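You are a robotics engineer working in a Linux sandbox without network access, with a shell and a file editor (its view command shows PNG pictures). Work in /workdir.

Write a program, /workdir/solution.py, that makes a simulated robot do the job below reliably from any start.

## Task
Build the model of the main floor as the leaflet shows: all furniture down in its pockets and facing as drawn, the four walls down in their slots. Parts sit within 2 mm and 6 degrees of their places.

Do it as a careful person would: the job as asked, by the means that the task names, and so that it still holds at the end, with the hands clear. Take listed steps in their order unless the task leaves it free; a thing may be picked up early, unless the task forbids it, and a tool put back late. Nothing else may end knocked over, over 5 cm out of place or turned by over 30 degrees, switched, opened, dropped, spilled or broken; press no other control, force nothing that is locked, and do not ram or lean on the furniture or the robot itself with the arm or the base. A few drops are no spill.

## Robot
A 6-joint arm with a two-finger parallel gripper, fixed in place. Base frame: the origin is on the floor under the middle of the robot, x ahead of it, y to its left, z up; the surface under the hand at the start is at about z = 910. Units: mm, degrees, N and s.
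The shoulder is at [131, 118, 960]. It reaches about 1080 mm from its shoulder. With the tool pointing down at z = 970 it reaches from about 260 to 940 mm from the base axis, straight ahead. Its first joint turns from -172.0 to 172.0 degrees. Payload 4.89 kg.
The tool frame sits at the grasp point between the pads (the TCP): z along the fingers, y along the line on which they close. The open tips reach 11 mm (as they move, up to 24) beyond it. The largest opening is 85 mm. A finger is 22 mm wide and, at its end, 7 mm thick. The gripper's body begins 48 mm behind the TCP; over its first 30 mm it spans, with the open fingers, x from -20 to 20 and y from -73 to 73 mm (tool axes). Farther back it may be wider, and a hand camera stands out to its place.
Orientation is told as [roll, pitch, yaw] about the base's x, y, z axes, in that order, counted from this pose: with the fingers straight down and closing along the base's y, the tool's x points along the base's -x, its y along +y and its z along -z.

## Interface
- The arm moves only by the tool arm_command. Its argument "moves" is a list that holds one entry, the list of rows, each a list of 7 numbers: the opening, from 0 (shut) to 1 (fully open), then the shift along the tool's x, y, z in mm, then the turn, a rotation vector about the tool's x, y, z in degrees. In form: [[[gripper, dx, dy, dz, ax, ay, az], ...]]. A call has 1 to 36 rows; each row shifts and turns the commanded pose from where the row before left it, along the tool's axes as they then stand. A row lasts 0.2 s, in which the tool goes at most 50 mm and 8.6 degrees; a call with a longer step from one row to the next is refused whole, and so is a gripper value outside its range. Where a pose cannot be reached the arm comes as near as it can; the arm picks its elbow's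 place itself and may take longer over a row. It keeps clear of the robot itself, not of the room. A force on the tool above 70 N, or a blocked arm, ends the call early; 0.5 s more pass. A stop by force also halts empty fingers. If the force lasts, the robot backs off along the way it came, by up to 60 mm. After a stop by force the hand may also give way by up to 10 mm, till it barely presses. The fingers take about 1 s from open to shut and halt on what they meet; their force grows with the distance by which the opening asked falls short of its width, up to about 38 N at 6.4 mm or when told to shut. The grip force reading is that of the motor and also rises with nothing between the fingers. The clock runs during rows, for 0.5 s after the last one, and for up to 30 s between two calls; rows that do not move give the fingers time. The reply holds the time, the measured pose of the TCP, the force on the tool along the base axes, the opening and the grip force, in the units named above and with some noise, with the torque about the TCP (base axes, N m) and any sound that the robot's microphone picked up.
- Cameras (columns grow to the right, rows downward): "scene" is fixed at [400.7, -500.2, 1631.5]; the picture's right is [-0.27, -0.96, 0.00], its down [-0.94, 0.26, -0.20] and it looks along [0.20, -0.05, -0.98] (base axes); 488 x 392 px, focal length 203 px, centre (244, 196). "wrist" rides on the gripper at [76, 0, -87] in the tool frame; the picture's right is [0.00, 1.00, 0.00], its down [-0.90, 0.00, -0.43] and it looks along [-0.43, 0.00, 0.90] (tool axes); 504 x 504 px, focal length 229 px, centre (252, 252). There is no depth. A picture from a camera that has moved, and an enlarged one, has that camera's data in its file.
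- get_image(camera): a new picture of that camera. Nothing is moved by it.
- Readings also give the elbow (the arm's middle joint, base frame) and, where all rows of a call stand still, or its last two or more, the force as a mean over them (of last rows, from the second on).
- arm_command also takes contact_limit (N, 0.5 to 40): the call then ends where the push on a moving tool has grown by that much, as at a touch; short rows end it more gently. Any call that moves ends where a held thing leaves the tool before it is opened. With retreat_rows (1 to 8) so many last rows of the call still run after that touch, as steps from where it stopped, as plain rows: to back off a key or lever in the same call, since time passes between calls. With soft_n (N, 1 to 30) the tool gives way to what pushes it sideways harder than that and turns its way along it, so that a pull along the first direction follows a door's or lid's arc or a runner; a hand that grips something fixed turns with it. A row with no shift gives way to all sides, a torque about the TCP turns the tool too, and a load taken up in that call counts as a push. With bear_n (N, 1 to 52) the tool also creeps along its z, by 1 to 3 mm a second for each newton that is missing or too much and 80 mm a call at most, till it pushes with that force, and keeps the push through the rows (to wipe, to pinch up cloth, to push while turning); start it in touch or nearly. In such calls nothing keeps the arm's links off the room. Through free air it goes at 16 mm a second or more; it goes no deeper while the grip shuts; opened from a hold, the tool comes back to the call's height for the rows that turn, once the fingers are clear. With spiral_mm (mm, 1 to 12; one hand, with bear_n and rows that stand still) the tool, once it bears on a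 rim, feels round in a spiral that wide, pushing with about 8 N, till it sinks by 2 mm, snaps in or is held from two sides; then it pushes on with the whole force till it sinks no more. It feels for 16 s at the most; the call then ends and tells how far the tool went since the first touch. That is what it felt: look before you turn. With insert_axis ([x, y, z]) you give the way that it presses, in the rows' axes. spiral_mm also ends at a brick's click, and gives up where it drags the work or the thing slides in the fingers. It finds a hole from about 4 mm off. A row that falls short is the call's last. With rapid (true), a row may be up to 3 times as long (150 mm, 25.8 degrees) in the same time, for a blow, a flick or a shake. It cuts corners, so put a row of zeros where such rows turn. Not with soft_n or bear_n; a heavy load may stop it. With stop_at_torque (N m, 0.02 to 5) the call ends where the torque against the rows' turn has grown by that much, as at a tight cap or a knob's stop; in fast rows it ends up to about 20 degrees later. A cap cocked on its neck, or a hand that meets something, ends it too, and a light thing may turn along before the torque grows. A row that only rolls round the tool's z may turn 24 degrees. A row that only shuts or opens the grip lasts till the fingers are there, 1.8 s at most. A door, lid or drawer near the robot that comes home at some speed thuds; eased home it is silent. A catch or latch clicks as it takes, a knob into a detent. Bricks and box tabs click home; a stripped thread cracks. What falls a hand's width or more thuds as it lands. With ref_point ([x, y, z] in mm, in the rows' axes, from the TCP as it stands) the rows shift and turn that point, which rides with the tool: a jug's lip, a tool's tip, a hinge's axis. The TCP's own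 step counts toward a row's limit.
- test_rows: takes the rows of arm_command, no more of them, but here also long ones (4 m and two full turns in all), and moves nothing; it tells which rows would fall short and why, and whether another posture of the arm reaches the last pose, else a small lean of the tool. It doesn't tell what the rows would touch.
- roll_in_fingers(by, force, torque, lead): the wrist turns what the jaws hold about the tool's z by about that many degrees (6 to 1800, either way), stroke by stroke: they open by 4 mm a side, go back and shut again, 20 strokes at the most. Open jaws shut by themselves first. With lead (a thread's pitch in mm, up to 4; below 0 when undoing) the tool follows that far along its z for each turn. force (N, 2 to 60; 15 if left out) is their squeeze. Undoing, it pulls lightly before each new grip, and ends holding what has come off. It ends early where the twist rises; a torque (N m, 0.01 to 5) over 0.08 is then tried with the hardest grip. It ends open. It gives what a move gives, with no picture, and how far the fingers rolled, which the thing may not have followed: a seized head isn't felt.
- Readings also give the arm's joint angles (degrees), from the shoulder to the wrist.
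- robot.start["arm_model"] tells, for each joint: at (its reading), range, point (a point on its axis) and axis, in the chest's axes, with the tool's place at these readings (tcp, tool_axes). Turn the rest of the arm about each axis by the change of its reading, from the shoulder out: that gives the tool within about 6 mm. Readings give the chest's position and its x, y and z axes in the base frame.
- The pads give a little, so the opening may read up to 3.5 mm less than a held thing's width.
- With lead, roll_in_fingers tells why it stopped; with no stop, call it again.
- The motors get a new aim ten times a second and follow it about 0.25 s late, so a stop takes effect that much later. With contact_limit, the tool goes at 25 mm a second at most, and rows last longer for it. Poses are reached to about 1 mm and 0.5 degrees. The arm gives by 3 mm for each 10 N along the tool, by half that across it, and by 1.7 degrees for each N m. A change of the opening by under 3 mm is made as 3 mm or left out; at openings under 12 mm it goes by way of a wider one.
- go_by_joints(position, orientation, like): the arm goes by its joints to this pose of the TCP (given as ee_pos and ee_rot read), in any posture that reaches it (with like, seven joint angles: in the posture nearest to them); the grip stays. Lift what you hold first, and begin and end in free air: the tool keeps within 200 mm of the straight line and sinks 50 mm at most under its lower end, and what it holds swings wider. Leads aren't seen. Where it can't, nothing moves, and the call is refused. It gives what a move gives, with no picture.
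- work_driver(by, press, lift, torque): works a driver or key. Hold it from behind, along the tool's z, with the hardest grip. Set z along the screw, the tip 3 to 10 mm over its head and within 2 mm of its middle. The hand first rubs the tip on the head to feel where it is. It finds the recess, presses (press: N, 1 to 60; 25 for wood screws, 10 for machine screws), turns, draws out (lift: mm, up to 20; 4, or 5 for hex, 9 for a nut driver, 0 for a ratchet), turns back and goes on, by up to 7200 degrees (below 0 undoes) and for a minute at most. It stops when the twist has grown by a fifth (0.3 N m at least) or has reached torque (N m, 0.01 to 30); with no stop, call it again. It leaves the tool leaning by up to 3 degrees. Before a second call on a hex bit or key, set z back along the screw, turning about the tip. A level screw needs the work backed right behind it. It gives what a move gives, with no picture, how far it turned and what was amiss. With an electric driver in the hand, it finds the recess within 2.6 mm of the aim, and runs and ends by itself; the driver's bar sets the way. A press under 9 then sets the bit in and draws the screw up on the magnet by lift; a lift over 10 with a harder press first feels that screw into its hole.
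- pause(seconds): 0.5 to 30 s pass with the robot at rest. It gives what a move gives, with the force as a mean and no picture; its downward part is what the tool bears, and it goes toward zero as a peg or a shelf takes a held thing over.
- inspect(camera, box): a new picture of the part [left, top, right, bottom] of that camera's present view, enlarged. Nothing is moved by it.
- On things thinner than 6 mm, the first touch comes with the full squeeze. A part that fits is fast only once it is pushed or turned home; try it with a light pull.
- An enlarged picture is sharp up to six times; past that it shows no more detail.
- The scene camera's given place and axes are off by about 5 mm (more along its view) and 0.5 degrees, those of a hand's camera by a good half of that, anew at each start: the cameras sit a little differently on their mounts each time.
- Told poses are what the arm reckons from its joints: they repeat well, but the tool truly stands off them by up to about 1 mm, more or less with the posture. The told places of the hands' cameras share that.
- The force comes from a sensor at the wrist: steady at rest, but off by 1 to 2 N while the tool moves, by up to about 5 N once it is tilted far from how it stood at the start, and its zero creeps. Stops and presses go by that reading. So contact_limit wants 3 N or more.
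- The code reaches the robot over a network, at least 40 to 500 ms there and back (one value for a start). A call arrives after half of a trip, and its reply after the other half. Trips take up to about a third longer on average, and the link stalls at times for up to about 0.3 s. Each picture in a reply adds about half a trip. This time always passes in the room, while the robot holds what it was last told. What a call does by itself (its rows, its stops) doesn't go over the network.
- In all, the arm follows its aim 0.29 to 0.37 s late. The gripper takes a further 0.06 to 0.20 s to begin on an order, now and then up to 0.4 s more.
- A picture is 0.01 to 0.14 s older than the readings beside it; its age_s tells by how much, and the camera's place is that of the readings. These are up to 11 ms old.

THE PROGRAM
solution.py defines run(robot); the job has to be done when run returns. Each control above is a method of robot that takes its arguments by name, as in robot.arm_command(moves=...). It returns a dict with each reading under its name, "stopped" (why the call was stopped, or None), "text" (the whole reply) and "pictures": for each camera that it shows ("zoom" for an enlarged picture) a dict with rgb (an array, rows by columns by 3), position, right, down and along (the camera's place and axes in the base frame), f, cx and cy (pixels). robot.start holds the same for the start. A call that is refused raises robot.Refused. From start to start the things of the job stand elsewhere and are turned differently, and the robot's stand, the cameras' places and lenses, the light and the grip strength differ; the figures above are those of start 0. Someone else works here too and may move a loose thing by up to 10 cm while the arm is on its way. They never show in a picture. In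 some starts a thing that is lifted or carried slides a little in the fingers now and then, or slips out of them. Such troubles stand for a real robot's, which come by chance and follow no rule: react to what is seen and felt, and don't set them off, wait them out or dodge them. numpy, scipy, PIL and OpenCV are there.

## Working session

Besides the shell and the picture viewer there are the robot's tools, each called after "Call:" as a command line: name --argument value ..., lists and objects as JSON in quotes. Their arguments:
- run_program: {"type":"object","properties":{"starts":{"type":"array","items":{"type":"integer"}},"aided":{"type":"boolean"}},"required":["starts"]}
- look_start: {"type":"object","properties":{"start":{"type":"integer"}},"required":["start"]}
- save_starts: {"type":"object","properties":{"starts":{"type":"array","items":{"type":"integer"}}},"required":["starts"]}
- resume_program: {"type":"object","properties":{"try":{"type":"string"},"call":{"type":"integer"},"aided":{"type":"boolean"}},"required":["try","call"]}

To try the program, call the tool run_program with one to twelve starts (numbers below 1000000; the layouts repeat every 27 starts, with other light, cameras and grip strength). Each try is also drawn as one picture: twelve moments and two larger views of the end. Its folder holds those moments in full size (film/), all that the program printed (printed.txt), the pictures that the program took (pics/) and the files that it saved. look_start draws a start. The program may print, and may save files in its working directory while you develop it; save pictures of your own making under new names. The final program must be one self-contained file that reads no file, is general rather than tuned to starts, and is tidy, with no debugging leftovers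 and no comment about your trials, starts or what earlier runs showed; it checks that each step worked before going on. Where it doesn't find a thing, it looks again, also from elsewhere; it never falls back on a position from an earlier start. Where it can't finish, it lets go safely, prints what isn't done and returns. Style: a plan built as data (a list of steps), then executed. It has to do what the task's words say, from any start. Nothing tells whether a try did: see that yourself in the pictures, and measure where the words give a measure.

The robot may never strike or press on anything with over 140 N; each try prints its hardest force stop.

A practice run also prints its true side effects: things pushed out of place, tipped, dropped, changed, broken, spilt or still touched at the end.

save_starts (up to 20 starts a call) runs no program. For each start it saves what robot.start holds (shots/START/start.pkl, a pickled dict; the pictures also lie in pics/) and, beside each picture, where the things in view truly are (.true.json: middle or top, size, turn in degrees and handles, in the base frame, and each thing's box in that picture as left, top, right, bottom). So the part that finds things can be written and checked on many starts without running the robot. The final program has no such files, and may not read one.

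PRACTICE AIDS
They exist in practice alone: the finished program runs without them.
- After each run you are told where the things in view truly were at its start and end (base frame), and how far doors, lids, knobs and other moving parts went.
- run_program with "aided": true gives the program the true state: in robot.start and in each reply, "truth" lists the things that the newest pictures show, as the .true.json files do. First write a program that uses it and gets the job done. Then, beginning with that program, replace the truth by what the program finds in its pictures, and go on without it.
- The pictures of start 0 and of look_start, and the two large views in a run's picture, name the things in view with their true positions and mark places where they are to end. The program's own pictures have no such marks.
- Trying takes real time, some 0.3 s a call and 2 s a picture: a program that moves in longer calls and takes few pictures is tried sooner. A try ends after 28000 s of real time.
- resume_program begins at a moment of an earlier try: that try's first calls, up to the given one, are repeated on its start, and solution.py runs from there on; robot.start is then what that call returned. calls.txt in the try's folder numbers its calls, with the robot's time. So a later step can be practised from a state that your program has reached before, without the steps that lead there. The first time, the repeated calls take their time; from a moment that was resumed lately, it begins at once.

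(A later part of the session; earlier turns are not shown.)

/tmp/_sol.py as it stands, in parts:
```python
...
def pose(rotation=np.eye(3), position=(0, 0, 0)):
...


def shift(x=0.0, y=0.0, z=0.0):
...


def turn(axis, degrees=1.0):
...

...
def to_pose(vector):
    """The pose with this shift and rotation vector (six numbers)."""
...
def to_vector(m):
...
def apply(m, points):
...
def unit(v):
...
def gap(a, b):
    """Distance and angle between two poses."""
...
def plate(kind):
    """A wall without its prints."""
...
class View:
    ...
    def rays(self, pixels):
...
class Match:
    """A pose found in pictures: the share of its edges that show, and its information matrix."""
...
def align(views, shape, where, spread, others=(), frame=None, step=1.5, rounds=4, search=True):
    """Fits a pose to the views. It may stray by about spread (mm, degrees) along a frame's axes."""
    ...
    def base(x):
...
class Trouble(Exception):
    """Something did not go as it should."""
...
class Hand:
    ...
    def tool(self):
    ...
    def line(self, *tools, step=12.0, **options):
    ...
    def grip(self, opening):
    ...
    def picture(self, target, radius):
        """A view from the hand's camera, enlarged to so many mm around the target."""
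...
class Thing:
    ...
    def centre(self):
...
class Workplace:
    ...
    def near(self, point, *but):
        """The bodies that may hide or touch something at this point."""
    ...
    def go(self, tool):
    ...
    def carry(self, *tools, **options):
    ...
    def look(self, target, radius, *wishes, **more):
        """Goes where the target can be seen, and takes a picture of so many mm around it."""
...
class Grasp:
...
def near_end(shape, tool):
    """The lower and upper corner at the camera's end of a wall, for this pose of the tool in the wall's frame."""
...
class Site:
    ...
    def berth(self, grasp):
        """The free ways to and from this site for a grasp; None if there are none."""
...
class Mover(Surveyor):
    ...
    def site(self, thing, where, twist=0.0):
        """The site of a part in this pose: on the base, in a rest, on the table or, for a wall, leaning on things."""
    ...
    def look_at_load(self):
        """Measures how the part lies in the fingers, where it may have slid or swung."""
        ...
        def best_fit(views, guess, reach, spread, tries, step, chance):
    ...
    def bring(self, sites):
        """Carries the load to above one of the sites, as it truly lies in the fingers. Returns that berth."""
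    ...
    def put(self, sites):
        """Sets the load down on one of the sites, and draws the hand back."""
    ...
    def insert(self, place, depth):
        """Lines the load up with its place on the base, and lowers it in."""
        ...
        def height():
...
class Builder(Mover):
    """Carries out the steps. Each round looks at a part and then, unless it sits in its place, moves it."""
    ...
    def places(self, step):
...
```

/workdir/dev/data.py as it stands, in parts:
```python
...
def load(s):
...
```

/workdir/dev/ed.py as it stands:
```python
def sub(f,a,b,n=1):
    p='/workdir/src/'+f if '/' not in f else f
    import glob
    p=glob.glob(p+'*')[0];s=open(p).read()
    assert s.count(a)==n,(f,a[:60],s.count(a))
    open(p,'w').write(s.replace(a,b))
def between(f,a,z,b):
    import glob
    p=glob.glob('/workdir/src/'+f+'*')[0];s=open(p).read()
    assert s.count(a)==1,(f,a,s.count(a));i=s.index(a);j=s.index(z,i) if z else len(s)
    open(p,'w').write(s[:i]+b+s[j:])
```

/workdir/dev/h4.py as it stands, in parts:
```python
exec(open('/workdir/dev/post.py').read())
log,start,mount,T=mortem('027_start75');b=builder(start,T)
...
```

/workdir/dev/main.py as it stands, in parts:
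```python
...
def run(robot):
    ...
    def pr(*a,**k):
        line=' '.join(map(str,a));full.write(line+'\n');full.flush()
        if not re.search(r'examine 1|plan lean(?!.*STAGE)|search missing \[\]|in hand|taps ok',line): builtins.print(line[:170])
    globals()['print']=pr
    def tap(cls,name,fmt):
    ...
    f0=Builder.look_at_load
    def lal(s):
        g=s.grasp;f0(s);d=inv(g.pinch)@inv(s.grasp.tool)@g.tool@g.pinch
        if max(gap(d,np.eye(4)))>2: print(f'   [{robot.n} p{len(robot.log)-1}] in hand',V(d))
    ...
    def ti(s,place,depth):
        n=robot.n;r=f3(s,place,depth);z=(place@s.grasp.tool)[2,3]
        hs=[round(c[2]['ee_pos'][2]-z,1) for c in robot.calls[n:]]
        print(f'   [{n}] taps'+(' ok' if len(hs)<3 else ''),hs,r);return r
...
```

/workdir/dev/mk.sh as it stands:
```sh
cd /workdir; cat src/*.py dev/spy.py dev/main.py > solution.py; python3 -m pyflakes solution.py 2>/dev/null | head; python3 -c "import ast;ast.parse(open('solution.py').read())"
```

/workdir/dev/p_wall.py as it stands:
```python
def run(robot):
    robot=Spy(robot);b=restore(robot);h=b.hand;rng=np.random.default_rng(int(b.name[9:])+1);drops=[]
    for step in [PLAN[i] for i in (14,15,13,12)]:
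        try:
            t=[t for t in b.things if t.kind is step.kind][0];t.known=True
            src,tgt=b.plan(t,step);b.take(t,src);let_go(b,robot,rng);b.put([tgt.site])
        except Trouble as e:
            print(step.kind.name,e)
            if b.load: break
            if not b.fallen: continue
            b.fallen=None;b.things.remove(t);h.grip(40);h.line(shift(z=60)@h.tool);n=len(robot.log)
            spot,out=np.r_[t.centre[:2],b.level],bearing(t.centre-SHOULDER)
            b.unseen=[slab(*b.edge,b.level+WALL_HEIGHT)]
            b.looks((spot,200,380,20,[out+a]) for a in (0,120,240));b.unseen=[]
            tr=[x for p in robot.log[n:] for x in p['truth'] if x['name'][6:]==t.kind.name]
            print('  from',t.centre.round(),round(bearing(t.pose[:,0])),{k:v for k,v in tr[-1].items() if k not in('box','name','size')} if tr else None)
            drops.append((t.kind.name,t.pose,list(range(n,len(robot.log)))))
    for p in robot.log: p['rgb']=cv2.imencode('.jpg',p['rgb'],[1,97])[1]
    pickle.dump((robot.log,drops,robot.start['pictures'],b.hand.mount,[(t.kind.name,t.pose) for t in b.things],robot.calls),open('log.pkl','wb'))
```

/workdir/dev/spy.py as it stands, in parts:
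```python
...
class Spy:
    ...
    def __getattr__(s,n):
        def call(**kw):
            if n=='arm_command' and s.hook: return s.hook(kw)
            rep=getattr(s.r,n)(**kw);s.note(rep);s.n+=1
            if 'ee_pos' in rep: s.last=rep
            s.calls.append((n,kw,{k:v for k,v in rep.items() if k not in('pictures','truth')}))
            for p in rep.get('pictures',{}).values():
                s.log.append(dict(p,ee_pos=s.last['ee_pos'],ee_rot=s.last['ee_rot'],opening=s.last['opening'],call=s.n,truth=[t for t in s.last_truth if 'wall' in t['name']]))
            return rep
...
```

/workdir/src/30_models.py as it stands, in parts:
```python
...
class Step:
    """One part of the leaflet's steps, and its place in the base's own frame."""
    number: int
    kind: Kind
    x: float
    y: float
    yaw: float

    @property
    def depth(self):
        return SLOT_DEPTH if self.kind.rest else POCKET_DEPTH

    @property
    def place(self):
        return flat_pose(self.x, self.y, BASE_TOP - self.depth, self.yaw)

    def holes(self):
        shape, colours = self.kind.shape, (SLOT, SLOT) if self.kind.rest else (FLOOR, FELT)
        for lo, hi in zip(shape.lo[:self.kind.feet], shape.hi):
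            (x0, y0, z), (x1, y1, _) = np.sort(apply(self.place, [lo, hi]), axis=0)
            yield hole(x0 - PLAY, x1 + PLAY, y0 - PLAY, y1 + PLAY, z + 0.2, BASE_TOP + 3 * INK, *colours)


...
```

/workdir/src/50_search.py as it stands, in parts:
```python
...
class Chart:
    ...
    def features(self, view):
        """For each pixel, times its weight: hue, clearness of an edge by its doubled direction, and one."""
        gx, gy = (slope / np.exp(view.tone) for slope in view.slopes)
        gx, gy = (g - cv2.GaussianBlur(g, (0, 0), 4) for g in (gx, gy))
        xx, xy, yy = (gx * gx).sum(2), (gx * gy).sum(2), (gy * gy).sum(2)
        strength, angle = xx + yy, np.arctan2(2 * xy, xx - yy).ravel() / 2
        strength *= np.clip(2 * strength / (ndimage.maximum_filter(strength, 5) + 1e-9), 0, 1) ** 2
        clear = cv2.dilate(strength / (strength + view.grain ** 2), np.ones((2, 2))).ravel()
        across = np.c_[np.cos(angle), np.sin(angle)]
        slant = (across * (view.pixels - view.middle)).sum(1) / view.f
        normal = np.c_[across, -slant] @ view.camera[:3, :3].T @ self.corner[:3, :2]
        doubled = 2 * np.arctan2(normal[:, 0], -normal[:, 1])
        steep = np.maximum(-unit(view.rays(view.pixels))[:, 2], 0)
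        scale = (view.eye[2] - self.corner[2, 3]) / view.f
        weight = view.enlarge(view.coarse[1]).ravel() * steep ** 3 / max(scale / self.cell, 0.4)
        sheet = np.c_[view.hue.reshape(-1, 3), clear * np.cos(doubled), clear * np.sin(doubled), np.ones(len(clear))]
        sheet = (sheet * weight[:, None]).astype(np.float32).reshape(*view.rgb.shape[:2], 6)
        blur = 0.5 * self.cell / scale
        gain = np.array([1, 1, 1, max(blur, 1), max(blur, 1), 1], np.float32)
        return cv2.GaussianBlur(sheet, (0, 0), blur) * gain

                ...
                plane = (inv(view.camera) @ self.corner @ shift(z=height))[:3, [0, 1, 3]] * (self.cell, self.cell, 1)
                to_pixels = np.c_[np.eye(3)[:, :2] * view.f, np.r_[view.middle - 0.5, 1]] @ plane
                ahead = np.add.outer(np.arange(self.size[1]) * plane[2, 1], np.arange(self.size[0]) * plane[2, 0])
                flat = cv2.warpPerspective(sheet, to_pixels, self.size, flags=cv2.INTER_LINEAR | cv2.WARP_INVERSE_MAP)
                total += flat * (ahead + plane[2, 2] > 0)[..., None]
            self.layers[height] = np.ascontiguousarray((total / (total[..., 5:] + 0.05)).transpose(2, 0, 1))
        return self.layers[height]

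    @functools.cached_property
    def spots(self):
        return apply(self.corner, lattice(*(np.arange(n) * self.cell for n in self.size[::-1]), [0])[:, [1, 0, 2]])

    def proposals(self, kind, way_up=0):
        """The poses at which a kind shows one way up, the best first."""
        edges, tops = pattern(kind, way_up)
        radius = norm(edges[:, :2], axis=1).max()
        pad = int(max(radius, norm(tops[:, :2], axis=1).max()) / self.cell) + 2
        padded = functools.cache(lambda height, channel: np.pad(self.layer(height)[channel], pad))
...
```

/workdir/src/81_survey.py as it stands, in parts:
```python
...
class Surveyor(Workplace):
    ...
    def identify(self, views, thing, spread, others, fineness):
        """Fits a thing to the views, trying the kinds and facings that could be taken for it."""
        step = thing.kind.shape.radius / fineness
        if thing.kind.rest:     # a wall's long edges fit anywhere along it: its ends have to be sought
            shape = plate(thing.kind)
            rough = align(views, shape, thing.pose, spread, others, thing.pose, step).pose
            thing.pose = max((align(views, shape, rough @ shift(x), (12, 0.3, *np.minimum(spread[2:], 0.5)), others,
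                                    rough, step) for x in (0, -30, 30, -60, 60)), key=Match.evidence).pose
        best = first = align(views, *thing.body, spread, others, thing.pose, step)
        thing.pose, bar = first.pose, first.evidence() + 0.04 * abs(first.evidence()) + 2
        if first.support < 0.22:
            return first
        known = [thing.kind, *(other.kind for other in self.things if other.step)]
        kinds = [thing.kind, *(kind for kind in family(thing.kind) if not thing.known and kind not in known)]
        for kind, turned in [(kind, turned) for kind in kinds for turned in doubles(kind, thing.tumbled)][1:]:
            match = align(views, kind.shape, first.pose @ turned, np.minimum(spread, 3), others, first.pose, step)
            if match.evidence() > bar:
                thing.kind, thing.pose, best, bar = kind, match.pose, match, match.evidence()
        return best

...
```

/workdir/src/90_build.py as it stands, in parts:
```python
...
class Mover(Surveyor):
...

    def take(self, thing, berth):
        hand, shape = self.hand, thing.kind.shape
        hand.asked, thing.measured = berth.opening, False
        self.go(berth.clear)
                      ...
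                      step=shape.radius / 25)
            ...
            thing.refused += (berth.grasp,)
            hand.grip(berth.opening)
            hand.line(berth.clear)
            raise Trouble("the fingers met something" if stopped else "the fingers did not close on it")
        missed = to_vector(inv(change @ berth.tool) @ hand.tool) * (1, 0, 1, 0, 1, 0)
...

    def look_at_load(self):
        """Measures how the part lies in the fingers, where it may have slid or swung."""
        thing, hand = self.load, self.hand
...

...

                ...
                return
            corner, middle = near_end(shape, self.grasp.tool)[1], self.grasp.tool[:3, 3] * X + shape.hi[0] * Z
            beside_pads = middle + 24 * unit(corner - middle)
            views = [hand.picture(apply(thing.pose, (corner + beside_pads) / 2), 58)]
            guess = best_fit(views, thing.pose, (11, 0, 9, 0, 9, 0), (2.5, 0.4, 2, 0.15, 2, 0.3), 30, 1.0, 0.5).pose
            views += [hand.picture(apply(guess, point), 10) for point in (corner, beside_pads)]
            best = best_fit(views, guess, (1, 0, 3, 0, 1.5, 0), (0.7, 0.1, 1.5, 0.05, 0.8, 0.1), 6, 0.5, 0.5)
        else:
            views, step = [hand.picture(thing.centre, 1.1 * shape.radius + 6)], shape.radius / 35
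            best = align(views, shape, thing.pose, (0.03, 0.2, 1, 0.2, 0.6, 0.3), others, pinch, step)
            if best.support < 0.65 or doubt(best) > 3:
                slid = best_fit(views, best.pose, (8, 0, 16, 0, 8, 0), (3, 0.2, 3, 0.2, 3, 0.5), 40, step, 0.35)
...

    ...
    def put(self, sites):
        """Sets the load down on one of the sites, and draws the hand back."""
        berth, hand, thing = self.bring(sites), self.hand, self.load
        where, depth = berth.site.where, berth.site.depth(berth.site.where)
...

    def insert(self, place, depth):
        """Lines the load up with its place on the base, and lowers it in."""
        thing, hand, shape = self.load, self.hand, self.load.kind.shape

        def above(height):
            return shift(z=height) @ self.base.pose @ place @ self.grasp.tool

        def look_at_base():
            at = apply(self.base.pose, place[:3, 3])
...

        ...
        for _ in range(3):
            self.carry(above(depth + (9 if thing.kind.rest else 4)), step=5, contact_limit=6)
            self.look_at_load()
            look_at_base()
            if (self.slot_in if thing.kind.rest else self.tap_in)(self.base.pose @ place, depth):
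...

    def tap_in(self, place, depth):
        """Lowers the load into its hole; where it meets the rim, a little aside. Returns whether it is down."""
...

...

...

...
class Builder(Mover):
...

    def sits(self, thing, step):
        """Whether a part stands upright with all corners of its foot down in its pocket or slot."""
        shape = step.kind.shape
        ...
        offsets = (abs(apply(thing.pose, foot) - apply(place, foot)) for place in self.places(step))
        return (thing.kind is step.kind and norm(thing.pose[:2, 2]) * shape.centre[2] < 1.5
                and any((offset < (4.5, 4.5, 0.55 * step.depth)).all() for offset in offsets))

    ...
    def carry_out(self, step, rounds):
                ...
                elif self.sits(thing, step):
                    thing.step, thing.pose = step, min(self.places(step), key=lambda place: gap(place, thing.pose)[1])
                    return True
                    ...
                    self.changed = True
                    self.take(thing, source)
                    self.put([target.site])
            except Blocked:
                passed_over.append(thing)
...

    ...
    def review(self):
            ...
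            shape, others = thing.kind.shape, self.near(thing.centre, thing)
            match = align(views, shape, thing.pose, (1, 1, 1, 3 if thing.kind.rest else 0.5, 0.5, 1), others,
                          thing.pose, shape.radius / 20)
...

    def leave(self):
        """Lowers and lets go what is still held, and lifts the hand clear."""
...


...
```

View /workdir/view/m.png

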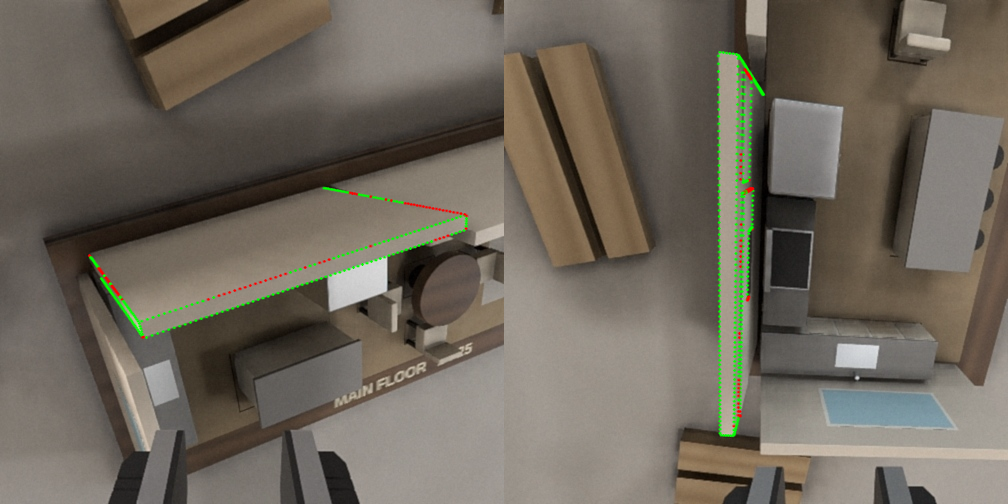

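```bash
cd /workdir && cat dev/states.py dev/resume.py dev/p_wall.py; cat > /tmp/e.py <<'E'
import sys;sys.path.insert(0,'/workdir/dev')
from ed import *
between('81','''        if thing.kind.rest:     # a wall's long edges''','''        thing.pose, bar =''','''        fits = [align(views, *thing.body, spread, others, thing.pose, step)]
        if thing.kind.rest:     # a wall may lean in its seat, and its long edges fit anywhere along it
            shape = plate(thing.kind)
            rough = align(views, shape, thing.pose, spread, others, thing.pose, step).pose
            along = max((align(views, shape, rough @ shift(x), (12, 0.3, *np.minimum(spread[2:], 0.5)), others, rough,
                               step) for x in (0, -30, 30, -60, 60)), key=Match.evidence).pose
            fits += [align(views, thing.kind.shape, where, np.minimum(spread, (1.5, 1.5, 1.5, 0.7, 0.5, 0.5)), others,
                           where, step) for where in (along, thing.pose @ turn(X, 4), thing.pose @ turn(X, -4))]
        best = first = max(fits, key=Match.evidence)
''')
sub('81','''            match = align(views, kind.shape, first.pose @ turned, np.minimum(spread, 3), others, first.pose, step)
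''','''            match = align(views, kind.shape, first.pose @ turned, np.minimum(spread, 1 if kind.rest else 3), others,
                          first.pose, step)
''')
between('90','''    def take(self''','''    def look_at_load''','''    def reach_for(self, thing, berth):
        """Brings the open fingers round a part, after a last look. Returns the correction that this look made."""
        hand, shape = self.hand, thing.kind.shape
        hand.asked, thing.measured = berth.opening, False
        self.go(berth.clear)
        view = hand.picture(thing.centre, 1.2 * shape.radius + 6)
        match = align([view], shape, thing.pose, (1.2, 1.2, 0.7, 0.3, 0.3, 1), self.near(thing.centre, thing),
                      step=shape.radius / 25)
        if match.count > 30 and (match.support < 0.4 or gap(match.pose, thing.pose)[0] > 4):
            raise Trouble("it is not where it was")
        change = match.pose @ inv(thing.pose) if match.count > 30 else pose()
        if hand.line(change @ berth.tool, step=5, contact_limit=6):
            self.back_out(thing, berth, "the fingers met something")
        return change

    def back_out(self, thing, berth, why):
        thing.refused += (berth.grasp,)
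        self.hand.grip(berth.opening)
        self.hand.line(berth.clear)
        raise Trouble(why)

    def take(self, thing, berth):
        change, hand, width = self.reach_for(thing, berth), self.hand, berth.grasp.width
        widest = berth.opening - 4 if thing.kind.rest and berth.site.twist else width + min(5, width / 2)
        if not max(width - 5, width / 2) < hand.grip(0) < widest:
            self.back_out(thing, berth, "the fingers did not close on it")
        missed = to_vector(inv(change @ berth.tool) @ hand.tool) * (1, 0, 1, 0, 1, 0)
        self.load, self.grasp = thing, Grasp(berth.grasp.tool @ to_pose(missed), width)
        thing.refused = ()
        self.carry(*(change @ tool for tool in berth.lift), step=8)

    def straighten(self, thing, berth, place):
        """Stands up a wall that leans in its slot, between fingers that are nearly shut."""
        self.reach_for(thing, berth)
        self.hand.grip(berth.grasp.width + 2.5)
        self.hand.line(place @ berth.grasp.tool, step=2, contact_limit=6)
        thing.pose = place
        self.let_go(thing, berth)

    def let_go(self, thing, berth):
        hand = self.hand
        hand.grip(berth.opening)
        if thing.kind.rest:     # a wall may tip as it is let go: the fingers, nearly shut, stand it upright
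            hand.grip(berth.grasp.width + 2.5)
            hand.grip(berth.opening)
        hand.line(hand.tool @ inv(berth.tool) @ berth.clear, step=8)
        thing.view = hand.picture(thing.centre, max(1.25 * thing.kind.shape.radius, 50))

''')
between('90','''        hand.grip(berth.opening)
        if thing.kind.rest:     # a wall may tip as it is let go: the fingers, nearly shut, stand it upright
            hand.grip(self.grasp.width''','''    def insert''','''        self.let_go(thing, berth)

''')
sub('90','berth, hand, thing = self.bring(sites), self.hand, self.load','berth, thing = self.bring(sites), self.load')
sub('90','''    def look_at_load(self):
        """Measures how the part lies in the fingers, where it may have slid or swung."""''','''    def look_at_load(self, levelled=False):
        """Measures how the part lies in the fingers, where it may have slid or swung, or has been levelled."""''')
between('90','''            corner, middle = near_end''','''        else:
            views, step''','''            corner, middle = near_end(shape, self.grasp.tool)[1], self.grasp.tool[:3, 3] * X + shape.hi[0] * Z
            views = [hand.picture(apply(thing.pose, (corner + middle + 24 * unit(corner - middle)) / 2), 58)]
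            if levelled:
                spread = (2.5, 0.4, 0.5, 0.15, 0.4, 0.3)
                guess = best_fit(views, thing.pose, (16, 0, 0, 0, 0, 0), spread, 12, 1.0, 0.5).pose
                views.append(hand.picture(apply(guess, corner), 10))
                best = best_fit(views, guess, (2, 0, 0, 0, 0, 0), (0.7, 0.1, 0.3, 0.05, 0.2, 0.1), 4, 0.5, 0.5)
            else:
                best = best_fit(views, thing.pose, (11, 0, 9, 0, 9, 0), (2.5, 0.4, 2, 0.15, 2, 0.3), 30, 1.0, 0.5)
''')
between('90','''        thing, hand, shape = self.load, self.hand, self.load.kind.shape

        def above''','''        def look_at_base''','''        thing, hand, shape = self.load, self.hand, self.load.kind.shape

''')
sub('90','''            self.carry(above(depth + (9 if thing.kind.rest else 4)), step=5, contact_limit=6)
            self.look_at_load()
''','''            above = self.base.pose @ place @ shift(z=depth)
            if thing.kind.rest:
                self.level_on_rim(above)
            else:
                self.carry(shift(z=4) @ above @ self.grasp.tool, step=5, contact_limit=6)
            self.look_at_load(levelled=True)
''')
sub('90','''    def tap_in(self''','''    def level_on_rim(self, above):
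        """Presses a wall on the base's rim beside its slot: that levels it in the fingers, and tells its height."""
        outward = np.sign(above[:3, 1] @ (above[:3, 3] - self.base.centre))
        beside = above @ shift(y=7 * outward) @ self.grasp.tool
        self.carry(shift(z=14) @ beside, step=5, contact_limit=6)
        self.carry(shift(z=-16) @ beside, step=3, contact_limit=15)
        self.grasp = Grasp(shift(z=(self.hand.tool - beside)[2, 3]) @ self.grasp.tool, self.grasp.width)
        self.carry(shift(z=8) @ self.hand.tool, step=4)

    def tap_in(self''')
sub('90','''    def sits(self, thing, step):
        """Whether a part stands upright with all corners of its foot down in its pocket or slot."""''','''    def place_near(self, thing, step):
        return min(self.places(step), key=lambda place: gap(place, thing.pose)[1])

    def sits(self, thing, step, lean=1.5):
        """Whether all corners of a part's foot are down in their place, and its middle leans by less than so far."""''')
sub('90','shape.centre[2] < 1.5','shape.centre[2] < lean')
sub('90','''thing.step, thing.pose = step, min(self.places(step), key=lambda place: gap(place, thing.pose)[1])''','''thing.step, thing.pose = step, self.place_near(thing, step)''')
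sub('90','''                    self.take(thing, source)
                    self.put([target.site])
''','''                    if thing.kind.rest and self.sits(thing, step, lean=8):
                        self.straighten(thing, source, self.place_near(thing, step))
                    else:
                        self.take(thing, source)
                        self.put([target.site])
''')
between('90','''            match = align(views, shape, thing.pose, (1, 1, 1, 3 if''','''    def leave''','''            leans = [thing.pose @ turn(X, angle) for angle in ((0, 4, -4) if thing.kind.rest else (0,))]
            match = max((align(views, shape, where, (1, 1, 1, 0.7, 0.5, 1), others, where, shape.radius / 20)
                         for where in leans), key=Match.evidence)
            if match.count > 30 and (match.support < 0.45 or not self.sits(Thing(thing.kind, match.pose), thing.step)):
                thing.step, thing.measured = None, False

''')
sub('/workdir/dev/main.py','''    def lal(s):
        g=s.grasp;f0(s);''','''    f5=Builder.level_on_rim
    def lor(s,a):
        g=s.grasp;f5(s,a);d=(s.grasp.tool-g.tool)[2,3];print(f'   [{robot.n}] rim%s %.1f'%(' ok' if abs(d)<2.5 else '',d))
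    Builder.level_on_rim=lor
    tap(Builder,'straighten',lambda s,r,t,*a:t.kind.name)
    def lal(s,**k):
        g=s.grasp;f0(s,**k);''')
sub('/workdir/dev/main.py','in hand|taps ok','in hand|taps ok|rim ok')
sub('/workdir/dev/main.py','round(c[2][\'ee_pos\'][2]-z,1)','float(round(c[2][\'ee_pos\'][2]-z,1))')
sub('/workdir/dev/main.py','''    for p in robot.log: p['rgb']=cv2.imencode('.jpg',p['rgb'],[1,97])[1]
''','''    import resource;print('peak MB',resource.getrusage(0).ru_maxrss//1024)
''')
sub('/workdir/dev/spy.py',"s.log.append(dict(p,","s.log.append(dict(p,rgb=cv2.imencode('.jpg',p['rgb'],[1,97])[1],")
E
python3 /tmp/e.py; bash dev/mk.sh; OMP_NUM_THREADS=1 python3 dev/h4.py
```

```text
# writes dev/_states.py: the builder's state at the wall phase of the 022 runs
exec(open('/workdir/dev/post.py').read());exec(open('/workdir/dev/layouts.py').read().split('\n',1)[1])
import re
out=[]
for s in (0,4,11,15,29,35):
    d=f'022_start{s}';log,start,mount,T=mortem(d);txt=open(f'/workdir/runs/{d}/full.txt').read();calls=calls_of(d)
    n=int(re.search(r'\[(\d+) p\d+ \d+s\] examine \d \S+ mirror wall',txt)[1])
    things=[(t.kind.name,t.pose.round(5).tolist(),None) for t in T[:2]]
    for i,x in enumerate(PLAN):
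        if x.kind.rest:
            m=re.search(r'examine 1 \S+ '+x.kind.name+r' \[\s*(\S+)\s+(\S+)\s+\S+\] yaw (\S+)',txt);v=[float(a) for a in m.groups()]
            if s==0 and x.kind is MIRROR_WALL: v=[631,-630,-157]
            things.append((x.kind.name,(flat_pose(v[0],v[1],T[0].pose[2,3],v[2])@x.kind.stance).round(5).tolist(),None))
        elif not(s==11 and x.kind is COFFEE): things.append((x.kind.name,(T[0].pose@x.place).round(5).tolist(),i))
        else: things.append((x.kind.name,[t for t in T if t.kind is COFFEE][0].pose.round(5).tolist(),None))
    p=log[0];ee=[c[2]['ee_pos'] for c in calls[:n] if 'ee_pos' in c[2]][-1]
    e=re.search(r'edge \[\s*(\S+)\s+(\S+)\s*\]',txt)
    out.append(dict(name=d,n=n,ee=ee,things=things,mount=mount.round(6).tolist(),edge=(float(e[1]),float(e[2])),lens=(inv(tool_of(p))@told(p)).round(6).tolist(),focal=start['wrist']['f'],scene=list(map(float,start['scene']['position']))))
    print(d,n,ee)
open('/workdir/dev/_states.py','w').write('STATES='+repr(out)+'\n')
def restore(robot):
    r=robot.pause(seconds=.5);S=min(STATES,key=lambda s:norm(np.subtract(s['ee'],r['ee_pos'])))
    cam=dict(right=X,down=Y,along=Z,position=S['scene'],f=S['focal'])
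    robot.start=dict(r,pictures=dict(wrist=cam,scene=cam))
    b=Builder(robot);h=b.hand;h.lens=np.array(S['lens']);h.mount=np.array(S['mount']);h.asked=h.opening;b.edge=S['edge']
    K=KINDS|{'base':BASE,'leaflet':LEAFLET}
    for n,w,i in S['things']:
        t=Thing(K[n],np.array(w));t.pose[:3,:3]=Rotation.from_matrix(t.pose[:3,:3]).as_matrix();b.things.append(t)
        if i is not None: t.step,t.measured,t.known=PLAN[i],True,True
        if t.kind.rest: b.things.append(Thing(t.kind.rest,t.pose@inv(t.kind.stance)))
    b.base=b.things[0];b.level=b.base.pose[2,3];b.survey=lambda:None;b.name=S['name']
    return b
def let_go(b,spy,rng,at=None):
    """Practice only: the next carry opens the fingers part of the way along."""
    def hook(kw):
        rows=[list(r) for r in kw['moves'][0]];k=int((rng.uniform(0,1) if at is None else at)*max(len(rows)-2,1))
        g=min(1,(b.grasp.width+12)/WIDEST)
        rows=rows[:k]+[[g]+r[1:] for r in rows[k:k+2]]
        spy.hook=None;spy.arm_command(moves=[rows]);spy.arm_command(moves=[[[g]+[0]*6]*2])
        r=spy.arm_command(moves=[[[0.]+[0]*6]]);print(f'   LET GO {b.load.kind.name} row {k}/{len(kw["moves"][0])}')
        return dict(r,stopped='the held thing left the tool (practice)')
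    spy.hook=hook
def run(robot):
    robot=Spy(robot);b=restore(robot);h=b.hand;rng=np.random.default_rng(int(b.name[9:])+1);drops=[]
    for step in [PLAN[i] for i in (14,15,13,12)]:
        try:
            t=[t for t in b.things if t.kind is step.kind][0];t.known=True
            src,tgt=b.plan(t,step);b.take(t,src);let_go(b,robot,rng);b.put([tgt.site])
        except Trouble as e:
            print(step.kind.name,e)
            if b.load: break
            if not b.fallen: continue
            b.fallen=None;b.things.remove(t);h.grip(40);h.line(shift(z=60)@h.tool);n=len(robot.log)
            spot,out=np.r_[t.centre[:2],b.level],bearing(t.centre-SHOULDER)
            b.unseen=[slab(*b.edge,b.level+WALL_HEIGHT)]
            b.looks((spot,200,380,20,[out+a]) for a in (0,120,240));b.unseen=[]
            tr=[x for p in robot.log[n:] for x in p['truth'] if x['name'][6:]==t.kind.name]
            print('  from',t.centre.round(),round(bearing(t.pose[:,0])),{k:v for k,v in tr[-1].items() if k not in('box','name','size')} if tr else None)
            drops.append((t.kind.name,t.pose,list(range(n,len(robot.log)))))
    for p in robot.log: p['rgb']=cv2.imencode('.jpg',p['rgb'],[1,97])[1]
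    pickle.dump((robot.log,drops,robot.start['pictures'],b.hand.mount,[(t.kind.name,t.pose) for t in b.things],robot.calls),open('log.pkl','wb'))
0 [-0.    0.13 -1.1  -0.62  0.57  0.1 ] 0.33231919246379227 269.47021254725615
-4 [ 0.62  0.9  -1.37 -4.23  0.09 -0.19] 0.7476746144558695 405.3048011377714
rough [-1.29  2.05 -1.46 -3.69  0.05 -0.19] 0.6123395224566189 257.8248386690507
[ 0.65  0.94 -1.36 -4.21  0.08 -0.18] 0.7488403963848835 344.0006482604575
rough [ 4.11 -2.26  5.75 -1.38 -5.07  1.8 ] 0.2329091866907741 221.65664656699647
[ 0.66  0.93 -1.36 -4.21  0.07 -0.18] 0.7480912331506163 342.86956691537915
```

```bash
cd /workdir && export OMP_NUM_THREADS=1; cat > /tmp/e.py <<'E'
import sys;sys.path.insert(0,'/workdir/dev')
from ed import *
sub('40','''    @functools.cached_property
    def pixels(self):''','''    @property
    def pixels(self):''')
sub('50','''        across = np.c_[np.cos(angle), np.sin(angle)]
        slant = (across * (view.pixels - view.middle)).sum(1) / view.f''','''        across, pixels = np.c_[np.cos(angle), np.sin(angle)], view.pixels
        slant = (across * (pixels - view.middle)).sum(1) / view.f''')
sub('50','unit(view.rays(view.pixels))[:, 2], 0)','unit(view.rays(pixels))[:, 2], 0)')
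E
python3 /tmp/e.py; python3 dev/m1.py 027_start76; bash dev/mk.sh
```

```text
(124, 124) 15 (504, 504, 3)
(254, 260)
(417, 589) 16.092779636383057 []
mirror wall [ 719. -510.  979.] -131 0.0
cupboard wall [ 790. -346.  978.] -138 0.0
three window wall [ 480. -589.  979.] -27 0.0
wide window wall [653. -71. 979.] 123 0.0
```

Call:
run_program --starts '[56,64,62,65,68,73]'

```text
start 56: the program ran to its end; ended at 1219 s after 468 calls; force stops 0; side effects: none; picture: runs/028_start56/film.png
truly, at the start (base frame, mm): model base middle [645.0, -56.0, 920.0], turned -88.0 degrees; model sink counter middle [472.0, 208.0, 935.0], turned 107.0 degrees; model range middle [527.0, 345.0, 935.0], turned -19.0 degrees; model fridge middle [532.0, -348.0, 947.0], turned -132.0 degrees; model island middle [822.0, 300.0, 931.0], turned 168.0 degrees; model dining table middle [622.0, 407.0, 928.0], turned -130.0 degrees; model chair middle [707.0, -461.0, 931.0], turned -4.0 degrees; model chair middle [675.0, -510.0, 931.0], turned 72.0 degrees; model chair middle [780.0, 187.0, 931.0], turned -9.0 degrees; model sofa middle [885.0, -430.0, 929.0], turned -45.0 degrees; model coffee table middle [722.0, -520.0, 921.0], turned -78.0 degrees; model lamp table middle [516.0, -438.0, 933.0], turned -86.0 degrees; model mirror wall middle [897.0, -145.0, 977.0], turned -108.0 degrees; model cupboard wall middle [825.0, 104.0, 977.0], turned -97.0 degrees; model wide window wall middle [631.0, 222.0, 977.0], turned 0.0 degrees; model three window wall middle [690.0, -389.0, 977.0], turned 17.0 degrees
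truly, at the end (base frame, mm): model base middle [645.0, -56.0, 920.0], turned -88.0 degrees; model sink counter middle [657.0, 132.0, 949.0], turned 2.0 degrees; model range middle [697.0, 86.0, 949.0], turned -88.0 degrees; model fridge middle [696.0, 33.0, 961.0], turned -88.0 degrees; model island middle [613.0, 43.0, 945.0], turned -88.0 degrees; model dining table middle [646.0, -64.0, 942.0], turned -178.0 degrees; model chair middle [649.0, -104.0, 945.0], turned -178.0 degrees; model chair middle [607.0, -66.0, 945.0], turned 92.0 degrees; model chair middle [645.0, -24.0, 945.0], turned 2.0 degrees; model chair middle [687.0, -63.0, 945.0], turned -88.0 degrees; model sofa middle [674.0, -194.0, 943.0], turned -88.0 degrees; model coffee table middle [648.0, -174.0, 935.0], turned -87.0 degrees; model lamp table middle [703.0, -115.0, 947.0], turned 2.0 degrees; model mirror wall middle [723.0, -124.0, 979.0], turned -88.0 degrees; model cupboard wall middle [715.0, 79.0, 979.0], turned -88.0 degrees; model wide window wall middle [640.0, 150.0, 979.0], turned 2.0 degrees
[0 p0 116s] survey edge [ -0.5 239. ] level 911.8 n=22 missing []
   [356] rim 2.6
   [417] rim 9.9
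peak MB 572

start 64: the program ran to its end; ended at 1310 s after 487 calls; force stops 0; side effects: none; picture: runs/028_start64/film.png
truly, at the start (base frame, mm): model base middle [690.0, -79.0, 920.0], turned -89.0 degrees; model sink counter middle [694.0, 387.0, 935.0], turned 119.0 degrees; model range middle [590.0, 298.0, 935.0], turned 20.0 degrees; model fridge middle [498.0, -193.0, 947.0], turned -140.0 degrees; model island middle [872.0, 295.0, 931.0], turned -91.0 degrees; model dining table middle [563.0, 186.0, 928.0], turned 91.0 degrees; model chair middle [561.0, -381.0, 931.0], turned -34.0 degrees; model chair middle [806.0, 352.0, 931.0], turned -105.0 degrees; model chair middle [762.0, 278.0, 931.0], turned 96.0 degrees; model sofa middle [1003.0, -384.0, 929.0], turned -56.0 degrees; model coffee table middle [676.0, -478.0, 921.0], turned -176.0 degrees; model mirror wall middle [859.0, -190.0, 977.0], turned -87.0 degrees; model cupboard wall middle [950.0, -35.0, 977.0], turned -108.0 degrees; model wide window wall middle [738.0, 196.0, 977.0], turned -8.0 degrees; model three window wall middle [746.0, -348.0, 977.0], turned 10.0 degrees
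truly, at the end (base frame, mm): model base middle [690.0, -79.0, 920.0], turned -89.0 degrees; model sink counter middle [706.0, 109.0, 949.0], turned 1.0 degrees; model range middle [745.0, 62.0, 949.0], turned -89.0 degrees; model fridge middle [742.0, 9.0, 961.0], turned -89.0 degrees; model island middle [660.0, 20.0, 945.0], turned -89.0 degrees; model dining table middle [691.0, -88.0, 942.0], turned 90.0 degrees; model chair middle [692.0, -127.0, 945.0], turned -179.0 degrees; model chair middle [731.0, -87.0, 945.0], turned -89.0 degrees; model chair middle [651.0, -88.0, 945.0], turned 91.0 degrees; model chair middle [690.0, -48.0, 945.0], turned 1.0 degrees; model sofa middle [715.0, -218.0, 943.0], turned -89.0 degrees; model coffee table middle [690.0, -198.0, 935.0], turned 90.0 degrees; model lamp table middle [745.0, -141.0, 947.0], turned -179.0 degrees; model mirror wall middle [766.0, -149.0, 979.0], turned -89.0 degrees; model cupboard wall middle [763.0, 54.0, 979.0], turned -89.0 degrees; model wide window wall middle [691.0, 127.0, 979.0], turned 1.0 degrees
truly, parts that move: far island unit drawer slides from 0 (shut) to 475 (open) mm: 0 at the start, 0 to 0 on the way, 0 at the end
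[0 p0 125s] survey edge [ -0.11 287.  ] level 911.4 n=22 missing []
   [211] taps [7.1, 7.9, 1.6, 1.6] True
   [259] taps [8.4, 8.6, 2.8, 2.8] True
[301 p124 695s] plan lean 30 w36 tw0 cost 3.0+2.6+0.8 STAGE
peak MB 571

start 62: the program ran to its end; ended at 1422 s after 543 calls; force stops 0; side effects: none; picture: runs/028_start62/film.png
truly, at the start (base frame, mm): model base middle [624.0, -80.0, 920.0], turned -179.0 degrees; model sink counter middle [573.0, 363.0, 935.0], turned -170.0 degrees; model range middle [682.0, 122.0, 935.0], turned 174.0 degrees; model fridge middle [520.0, -233.0, 947.0], turned 25.0 degrees; model island middle [756.0, 338.0, 931.0], turned -38.0 degrees; model dining table middle [518.0, 232.0, 928.0], turned -22.0 degrees; model chair middle [727.0, -252.0, 931.0], turned -29.0 degrees; model chair middle [709.0, -589.0, 931.0], turned 166.0 degrees; model chair middle [882.0, 168.0, 931.0], turned 77.0 degrees; model sofa middle [543.0, -516.0, 929.0], turned 42.0 degrees; model coffee table middle [614.0, -299.0, 921.0], turned 157.0 degrees; model lamp table middle [866.0, -488.0, 933.0], turned -106.0 degrees; model mirror wall middle [898.0, -205.0, 977.0], turned -96.0 degrees; model cupboard wall middle [904.0, 45.0, 977.0], turned -84.0 degrees; model wide window wall middle [755.0, 197.0, 977.0], turned 18.0 degrees; model three window wall middle [800.0, -371.0, 977.0], turned 25.0 degrees
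truly, at the end (base frame, mm): model base middle [624.0, -81.0, 920.0], turned -179.0 degrees; model sink counter middle [813.0, -97.0, 949.0], turned -89.0 degrees; model range middle [764.0, -137.0, 949.0], turned -180.0 degrees; model fridge middle [712.0, -134.0, 961.0], turned -180.0 degrees; model island middle [724.0, -51.0, 945.0], turned -180.0 degrees; model dining table middle [616.0, -82.0, 942.0], turned -90.0 degrees; model chair middle [616.0, -121.0, 945.0], turned -179.0 degrees; model chair middle [616.0, -42.0, 945.0], turned 0.0 degrees; model chair middle [577.0, -82.0, 945.0], turned 90.0 degrees; model chair middle [656.0, -82.0, 945.0], turned -89.0 degrees; model sofa middle [485.0, -105.0, 943.0], turned -180.0 degrees; model coffee table middle [506.0, -80.0, 935.0], turned -180.0 degrees; model lamp table middle [562.0, -136.0, 947.0], turned -89.0 degrees; model mirror wall middle [553.0, -157.0, 979.0], turned -179.0 degrees; model cupboard wall middle [757.0, -154.0, 979.0], turned -179.0 degrees; model wide window wall middle [830.0, -82.0, 979.0], turned -89.0 degrees
[50 p25 100s] search missing ['lamp table']
[0 p0 156s] survey edge [ -0.11 287.  ] level 911.2 n=22 missing []
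[109 p52 213s] plan lean 0 w24 tw0 cost 0.8+0.6+0.6 STAGE
   [115] STOP stopped in row 11: the held thing left the tool; the commanded pose is now the measured one [ 0.1  0.2 -0.3]
range: it slipped out of the fingers
   [217] taps [5.7, 6.4, 1.0, 0.9] True
   [266] taps [6.2, 5.7, 0.6, 0.6] True
[280 p118 641s] plan lean 10 w20 tw15 cost 2.6+5.7+0.7 STAGE
peak MB 570

start 65: the program ran to its end; ended at 1723 s after 580 calls; force stops 0; side effects: none; picture: runs/028_start65/film.png
truly, at the start (base frame, mm): model base middle [348.0, -529.0, 920.0], turned -134.0 degrees; model sink counter middle [379.0, -304.0, 935.0], turned 62.0 degrees; model range middle [474.0, -92.0, 935.0], turned 74.0 degrees; model fridge middle [72.0, -574.0, 947.0], turned 20.0 degrees; model island middle [711.0, -142.0, 931.0], turned 16.0 degrees; model dining table middle [485.0, -232.0, 928.0], turned 24.0 degrees; model chair middle [19.0, -811.0, 931.0], turned -110.0 degrees; model chair middle [262.0, -833.0, 931.0], turned -167.0 degrees; model chair middle [767.0, -380.0, 931.0], turned -130.0 degrees; model chair middle [554.0, -110.0, 931.0], turned 39.0 degrees; model sofa middle [168.0, -1003.0, 929.0], turned 6.0 degrees; model coffee table middle [-25.0, -687.0, 921.0], turned 102.0 degrees; model lamp table middle [498.0, -816.0, 933.0], turned -153.0 degrees; model mirror wall middle [382.0, -722.0, 977.0], turned -142.0 degrees; model cupboard wall middle [542.0, -560.0, 977.0], turned -131.0 degrees; model wide window wall middle [604.0, -330.0, 977.0], turned -33.0 degrees
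truly, at the end (base frame, mm): model base middle [349.0, -529.0, 920.0], turned -134.0 degrees; model sink counter middle [493.0, -406.0, 949.0], turned -44.0 degrees; model range middle [487.0, -468.0, 949.0], turned -134.0 degrees; model fridge middle [448.0, -504.0, 961.0], turned -135.0 degrees; model island middle [397.0, -437.0, 945.0], turned -134.0 degrees; model dining table middle [344.0, -535.0, 942.0], turned -44.0 degrees; model chair middle [316.0, -564.0, 945.0], turned 136.0 degrees; model chair middle [372.0, -563.0, 945.0], turned -134.0 degrees; model chair middle [371.0, -507.0, 945.0], turned -44.0 degrees; model chair middle [315.0, -507.0, 945.0], turned 46.0 degrees; model sofa middle [268.0, -644.0, 943.0], turned -134.0 degrees; model coffee table middle [266.0, -612.0, 935.0], turned 46.0 degrees; model lamp table middle [345.0, -612.0, 947.0], turned -134.0 degrees; model mirror wall middle [353.0, -632.0, 979.0], turned -134.0 degrees; model cupboard wall middle [495.0, -486.0, 979.0], turned -134.0 degrees; model wide window wall middle [494.0, -383.0, 979.0], turned -44.0 degrees
[53 p25 132s] search missing ['wide window wall']
[89 p42 190s] search missing ['wide window wall']
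[0 p0 240s] survey edge [-45.38 206.  ] level 910.8 n=22 missing []
[249 p109 525s] plan lean 10 w20 tw0 cost 0.5+3.8+0.5 STAGE
[353 p145 868s] feel_in stopped in row 3: it sank and bears agai
   [347] taps [7.6, 7.9, 7.7, 7.6, 7.3, 7.7, 2.4] True
[391 p161 960s] plan lean 30 w34 tw0 cost 1.8+3.4+2.5 STAGE
   [417] taps [5.6, -0.2, -0.6] True
peak MB 580

start 68: the program ran to its end; ended at 1310 s after 510 calls; force stops 0; side effects: none; picture: runs/028_start68/film.png
truly, at the start (base frame, mm): model base middle [363.0, -466.0, 920.0], turned 54.0 degrees; model sink counter middle [559.0, -101.0, 935.0], turned -114.0 degrees; model range middle [669.0, -233.0, 935.0], turned -174.0 degrees; model fridge middle [4.0, -872.0, 947.0], turned -122.0 degrees; model island middle [764.0, -388.0, 931.0], turned -171.0 degrees; model dining table middle [829.0, -304.0, 928.0], turned -61.0 degrees; model chair middle [94.0, -613.0, 931.0], turned -170.0 degrees; model chair middle [89.0, -704.0, 931.0], turned 116.0 degrees; model chair middle [688.0, -150.0, 931.0], turned -59.0 degrees; model chair middle [758.0, -196.0, 931.0], turned 28.0 degrees; model sofa middle [137.0, -842.0, 929.0], turned -153.0 degrees; model coffee table middle [289.0, -980.0, 921.0], turned 43.0 degrees; model lamp table middle [1.0, -588.0, 933.0], turned 55.0 degrees; model mirror wall middle [512.0, -709.0, 977.0], turned -136.0 degrees; model cupboard wall middle [633.0, -507.0, 977.0], turned -147.0 degrees; model wide window wall middle [620.0, -321.0, 977.0], turned -61.0 degrees
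truly, at the end (base frame, mm): model base middle [363.0, -467.0, 920.0], turned 54.0 degrees; model sink counter middle [238.0, -609.0, 949.0], turned 144.0 degrees; model range middle [234.0, -547.0, 949.0], turned 54.0 degrees; model fridge middle [268.0, -506.0, 961.0], turned 54.0 degrees; model island middle [328.0, -565.0, 945.0], turned 54.0 degrees; model dining table middle [366.0, -459.0, 942.0], turned -126.0 degrees; model chair middle [334.0, -437.0, 945.0], turned 54.0 degrees; model chair middle [343.0, -492.0, 945.0], turned 144.0 degrees; model chair middle [390.0, -427.0, 945.0], turned -35.0 degrees; model chair middle [399.0, -483.0, 945.0], turned -126.0 degrees; model sofa middle [425.0, -341.0, 943.0], turned 54.0 degrees; model coffee table middle [432.0, -371.0, 935.0], turned 54.0 degrees; model lamp table middle [354.0, -384.0, 947.0], turned 54.0 degrees; model mirror wall middle [343.0, -365.0, 979.0], turned 54.0 degrees; model cupboard wall middle [224.0, -530.0, 979.0], turned 54.0 degrees; model wide window wall middle [240.0, -632.0, 979.0], turned -36.0 degrees
[0 p0 134s] survey edge [-45.06 203.  ] level 910.2 n=22 missing []
island: it is not where it was
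[128 p55 326s] examine 0 0.06/563 island [ 764. -388.  931.] yaw -171 up 1.00
[211 p88 507s] feel_in stopped in row 3: it sank and bears agai
   [205] taps [6.8, 6.9, 6.6, 7.3, 6.7, 6.6, 1.5] True
   [255] taps [6.7, 7.7, 1.6, 1.6] True
[343 p140 857s] plan lean 40 w36 tw0 cost 3.4+1.0+0.9 STAGE
   [399] rim 3.8
   [430] rim -3.0
peak MB 575

start 73: the program ran to its end; ended at 1496 s after 575 calls; force stops 0; side effects: none; picture: runs/028_start73/film.png
truly, at the start (base frame, mm): model base middle [625.0, -124.0, 920.0], turned -83.0 degrees; model sink counter middle [758.0, 323.0, 935.0], turned 145.0 degrees; model range middle [513.0, 329.0, 935.0], turned 155.0 degrees; model fridge middle [776.0, -482.0, 947.0], turned -90.0 degrees; model island middle [389.0, 120.0, 931.0], turned -26.0 degrees; model dining table middle [732.0, 202.0, 928.0], turned -93.0 degrees; model chair middle [657.0, -557.0, 931.0], turned -160.0 degrees; model chair middle [868.0, -536.0, 931.0], turned 78.0 degrees; model chair middle [501.0, 200.0, 931.0], turned -90.0 degrees; model sofa middle [891.0, -255.0, 929.0], turned 85.0 degrees; model coffee table middle [551.0, -629.0, 921.0], turned -159.0 degrees; model lamp table middle [520.0, -436.0, 933.0], turned 153.0 degrees; model mirror wall middle [790.0, -223.0, 977.0], turned -88.0 degrees; model cupboard wall middle [835.0, 21.0, 977.0], turned -104.0 degrees; model wide window wall middle [622.0, 162.0, 977.0], turned 19.0 degrees; model three window wall middle [662.0, -414.0, 977.0], turned -3.0 degrees
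truly, at the end (base frame, mm): model base middle [626.0, -124.0, 920.0], turned -83.0 degrees; model sink counter middle [619.0, 64.0, 949.0], turned 7.0 degrees; model range middle [664.0, 22.0, 949.0], turned -82.0 degrees; model fridge middle [667.0, -31.0, 961.0], turned -83.0 degrees; model island middle [584.0, -29.0, 945.0], turned -83.0 degrees; model dining table middle [628.0, -132.0, 942.0], turned -84.0 degrees; model chair middle [633.0, -172.0, 945.0], turned -173.0 degrees; model chair middle [588.0, -137.0, 945.0], turned 97.0 degrees; model chair middle [667.0, -127.0, 945.0], turned -82.0 degrees; model chair middle [622.0, -93.0, 945.0], turned 7.0 degrees; model sofa middle [667.0, -260.0, 943.0], turned -82.0 degrees; model coffee table middle [639.0, -242.0, 935.0], turned 98.0 degrees; model lamp table middle [688.0, -179.0, 947.0], turned -173.0 degrees; model mirror wall middle [709.0, -185.0, 979.0], turned -83.0 degrees; model cupboard wall middle [683.0, 17.0, 979.0], turned -83.0 degrees; model wide window wall middle [602.0, 80.0, 979.0], turned 7.0 degrees
[51 p25 126s] search missing ['wide window wall']
[0 p0 190s] survey edge [  0.65 185.  ] level 911.2 n=22 missing []
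[208 p87 443s] feel_in stopped in row 3: it sank and bears agai
   [202] taps [5.4, 5.5, 5.5, 5.6, 5.6, 5.7, -0.6] True
[218 p91 462s] plan lean 10 w20 tw0 cost 0.5+0.7+0.7 STAGE
[321 p129 727s] plan lean 0 w20 tw0 cost 0.4+0.6+0.5 STAGE
   [346] taps [4.9, -0.4, -0.4] True
coffee table: it is not where it was
[412 p164 1000s] examine 0 0.06/682 coffee table [ 551. -628.  920.] yaw 21 up 1.00
peak MB 568
```

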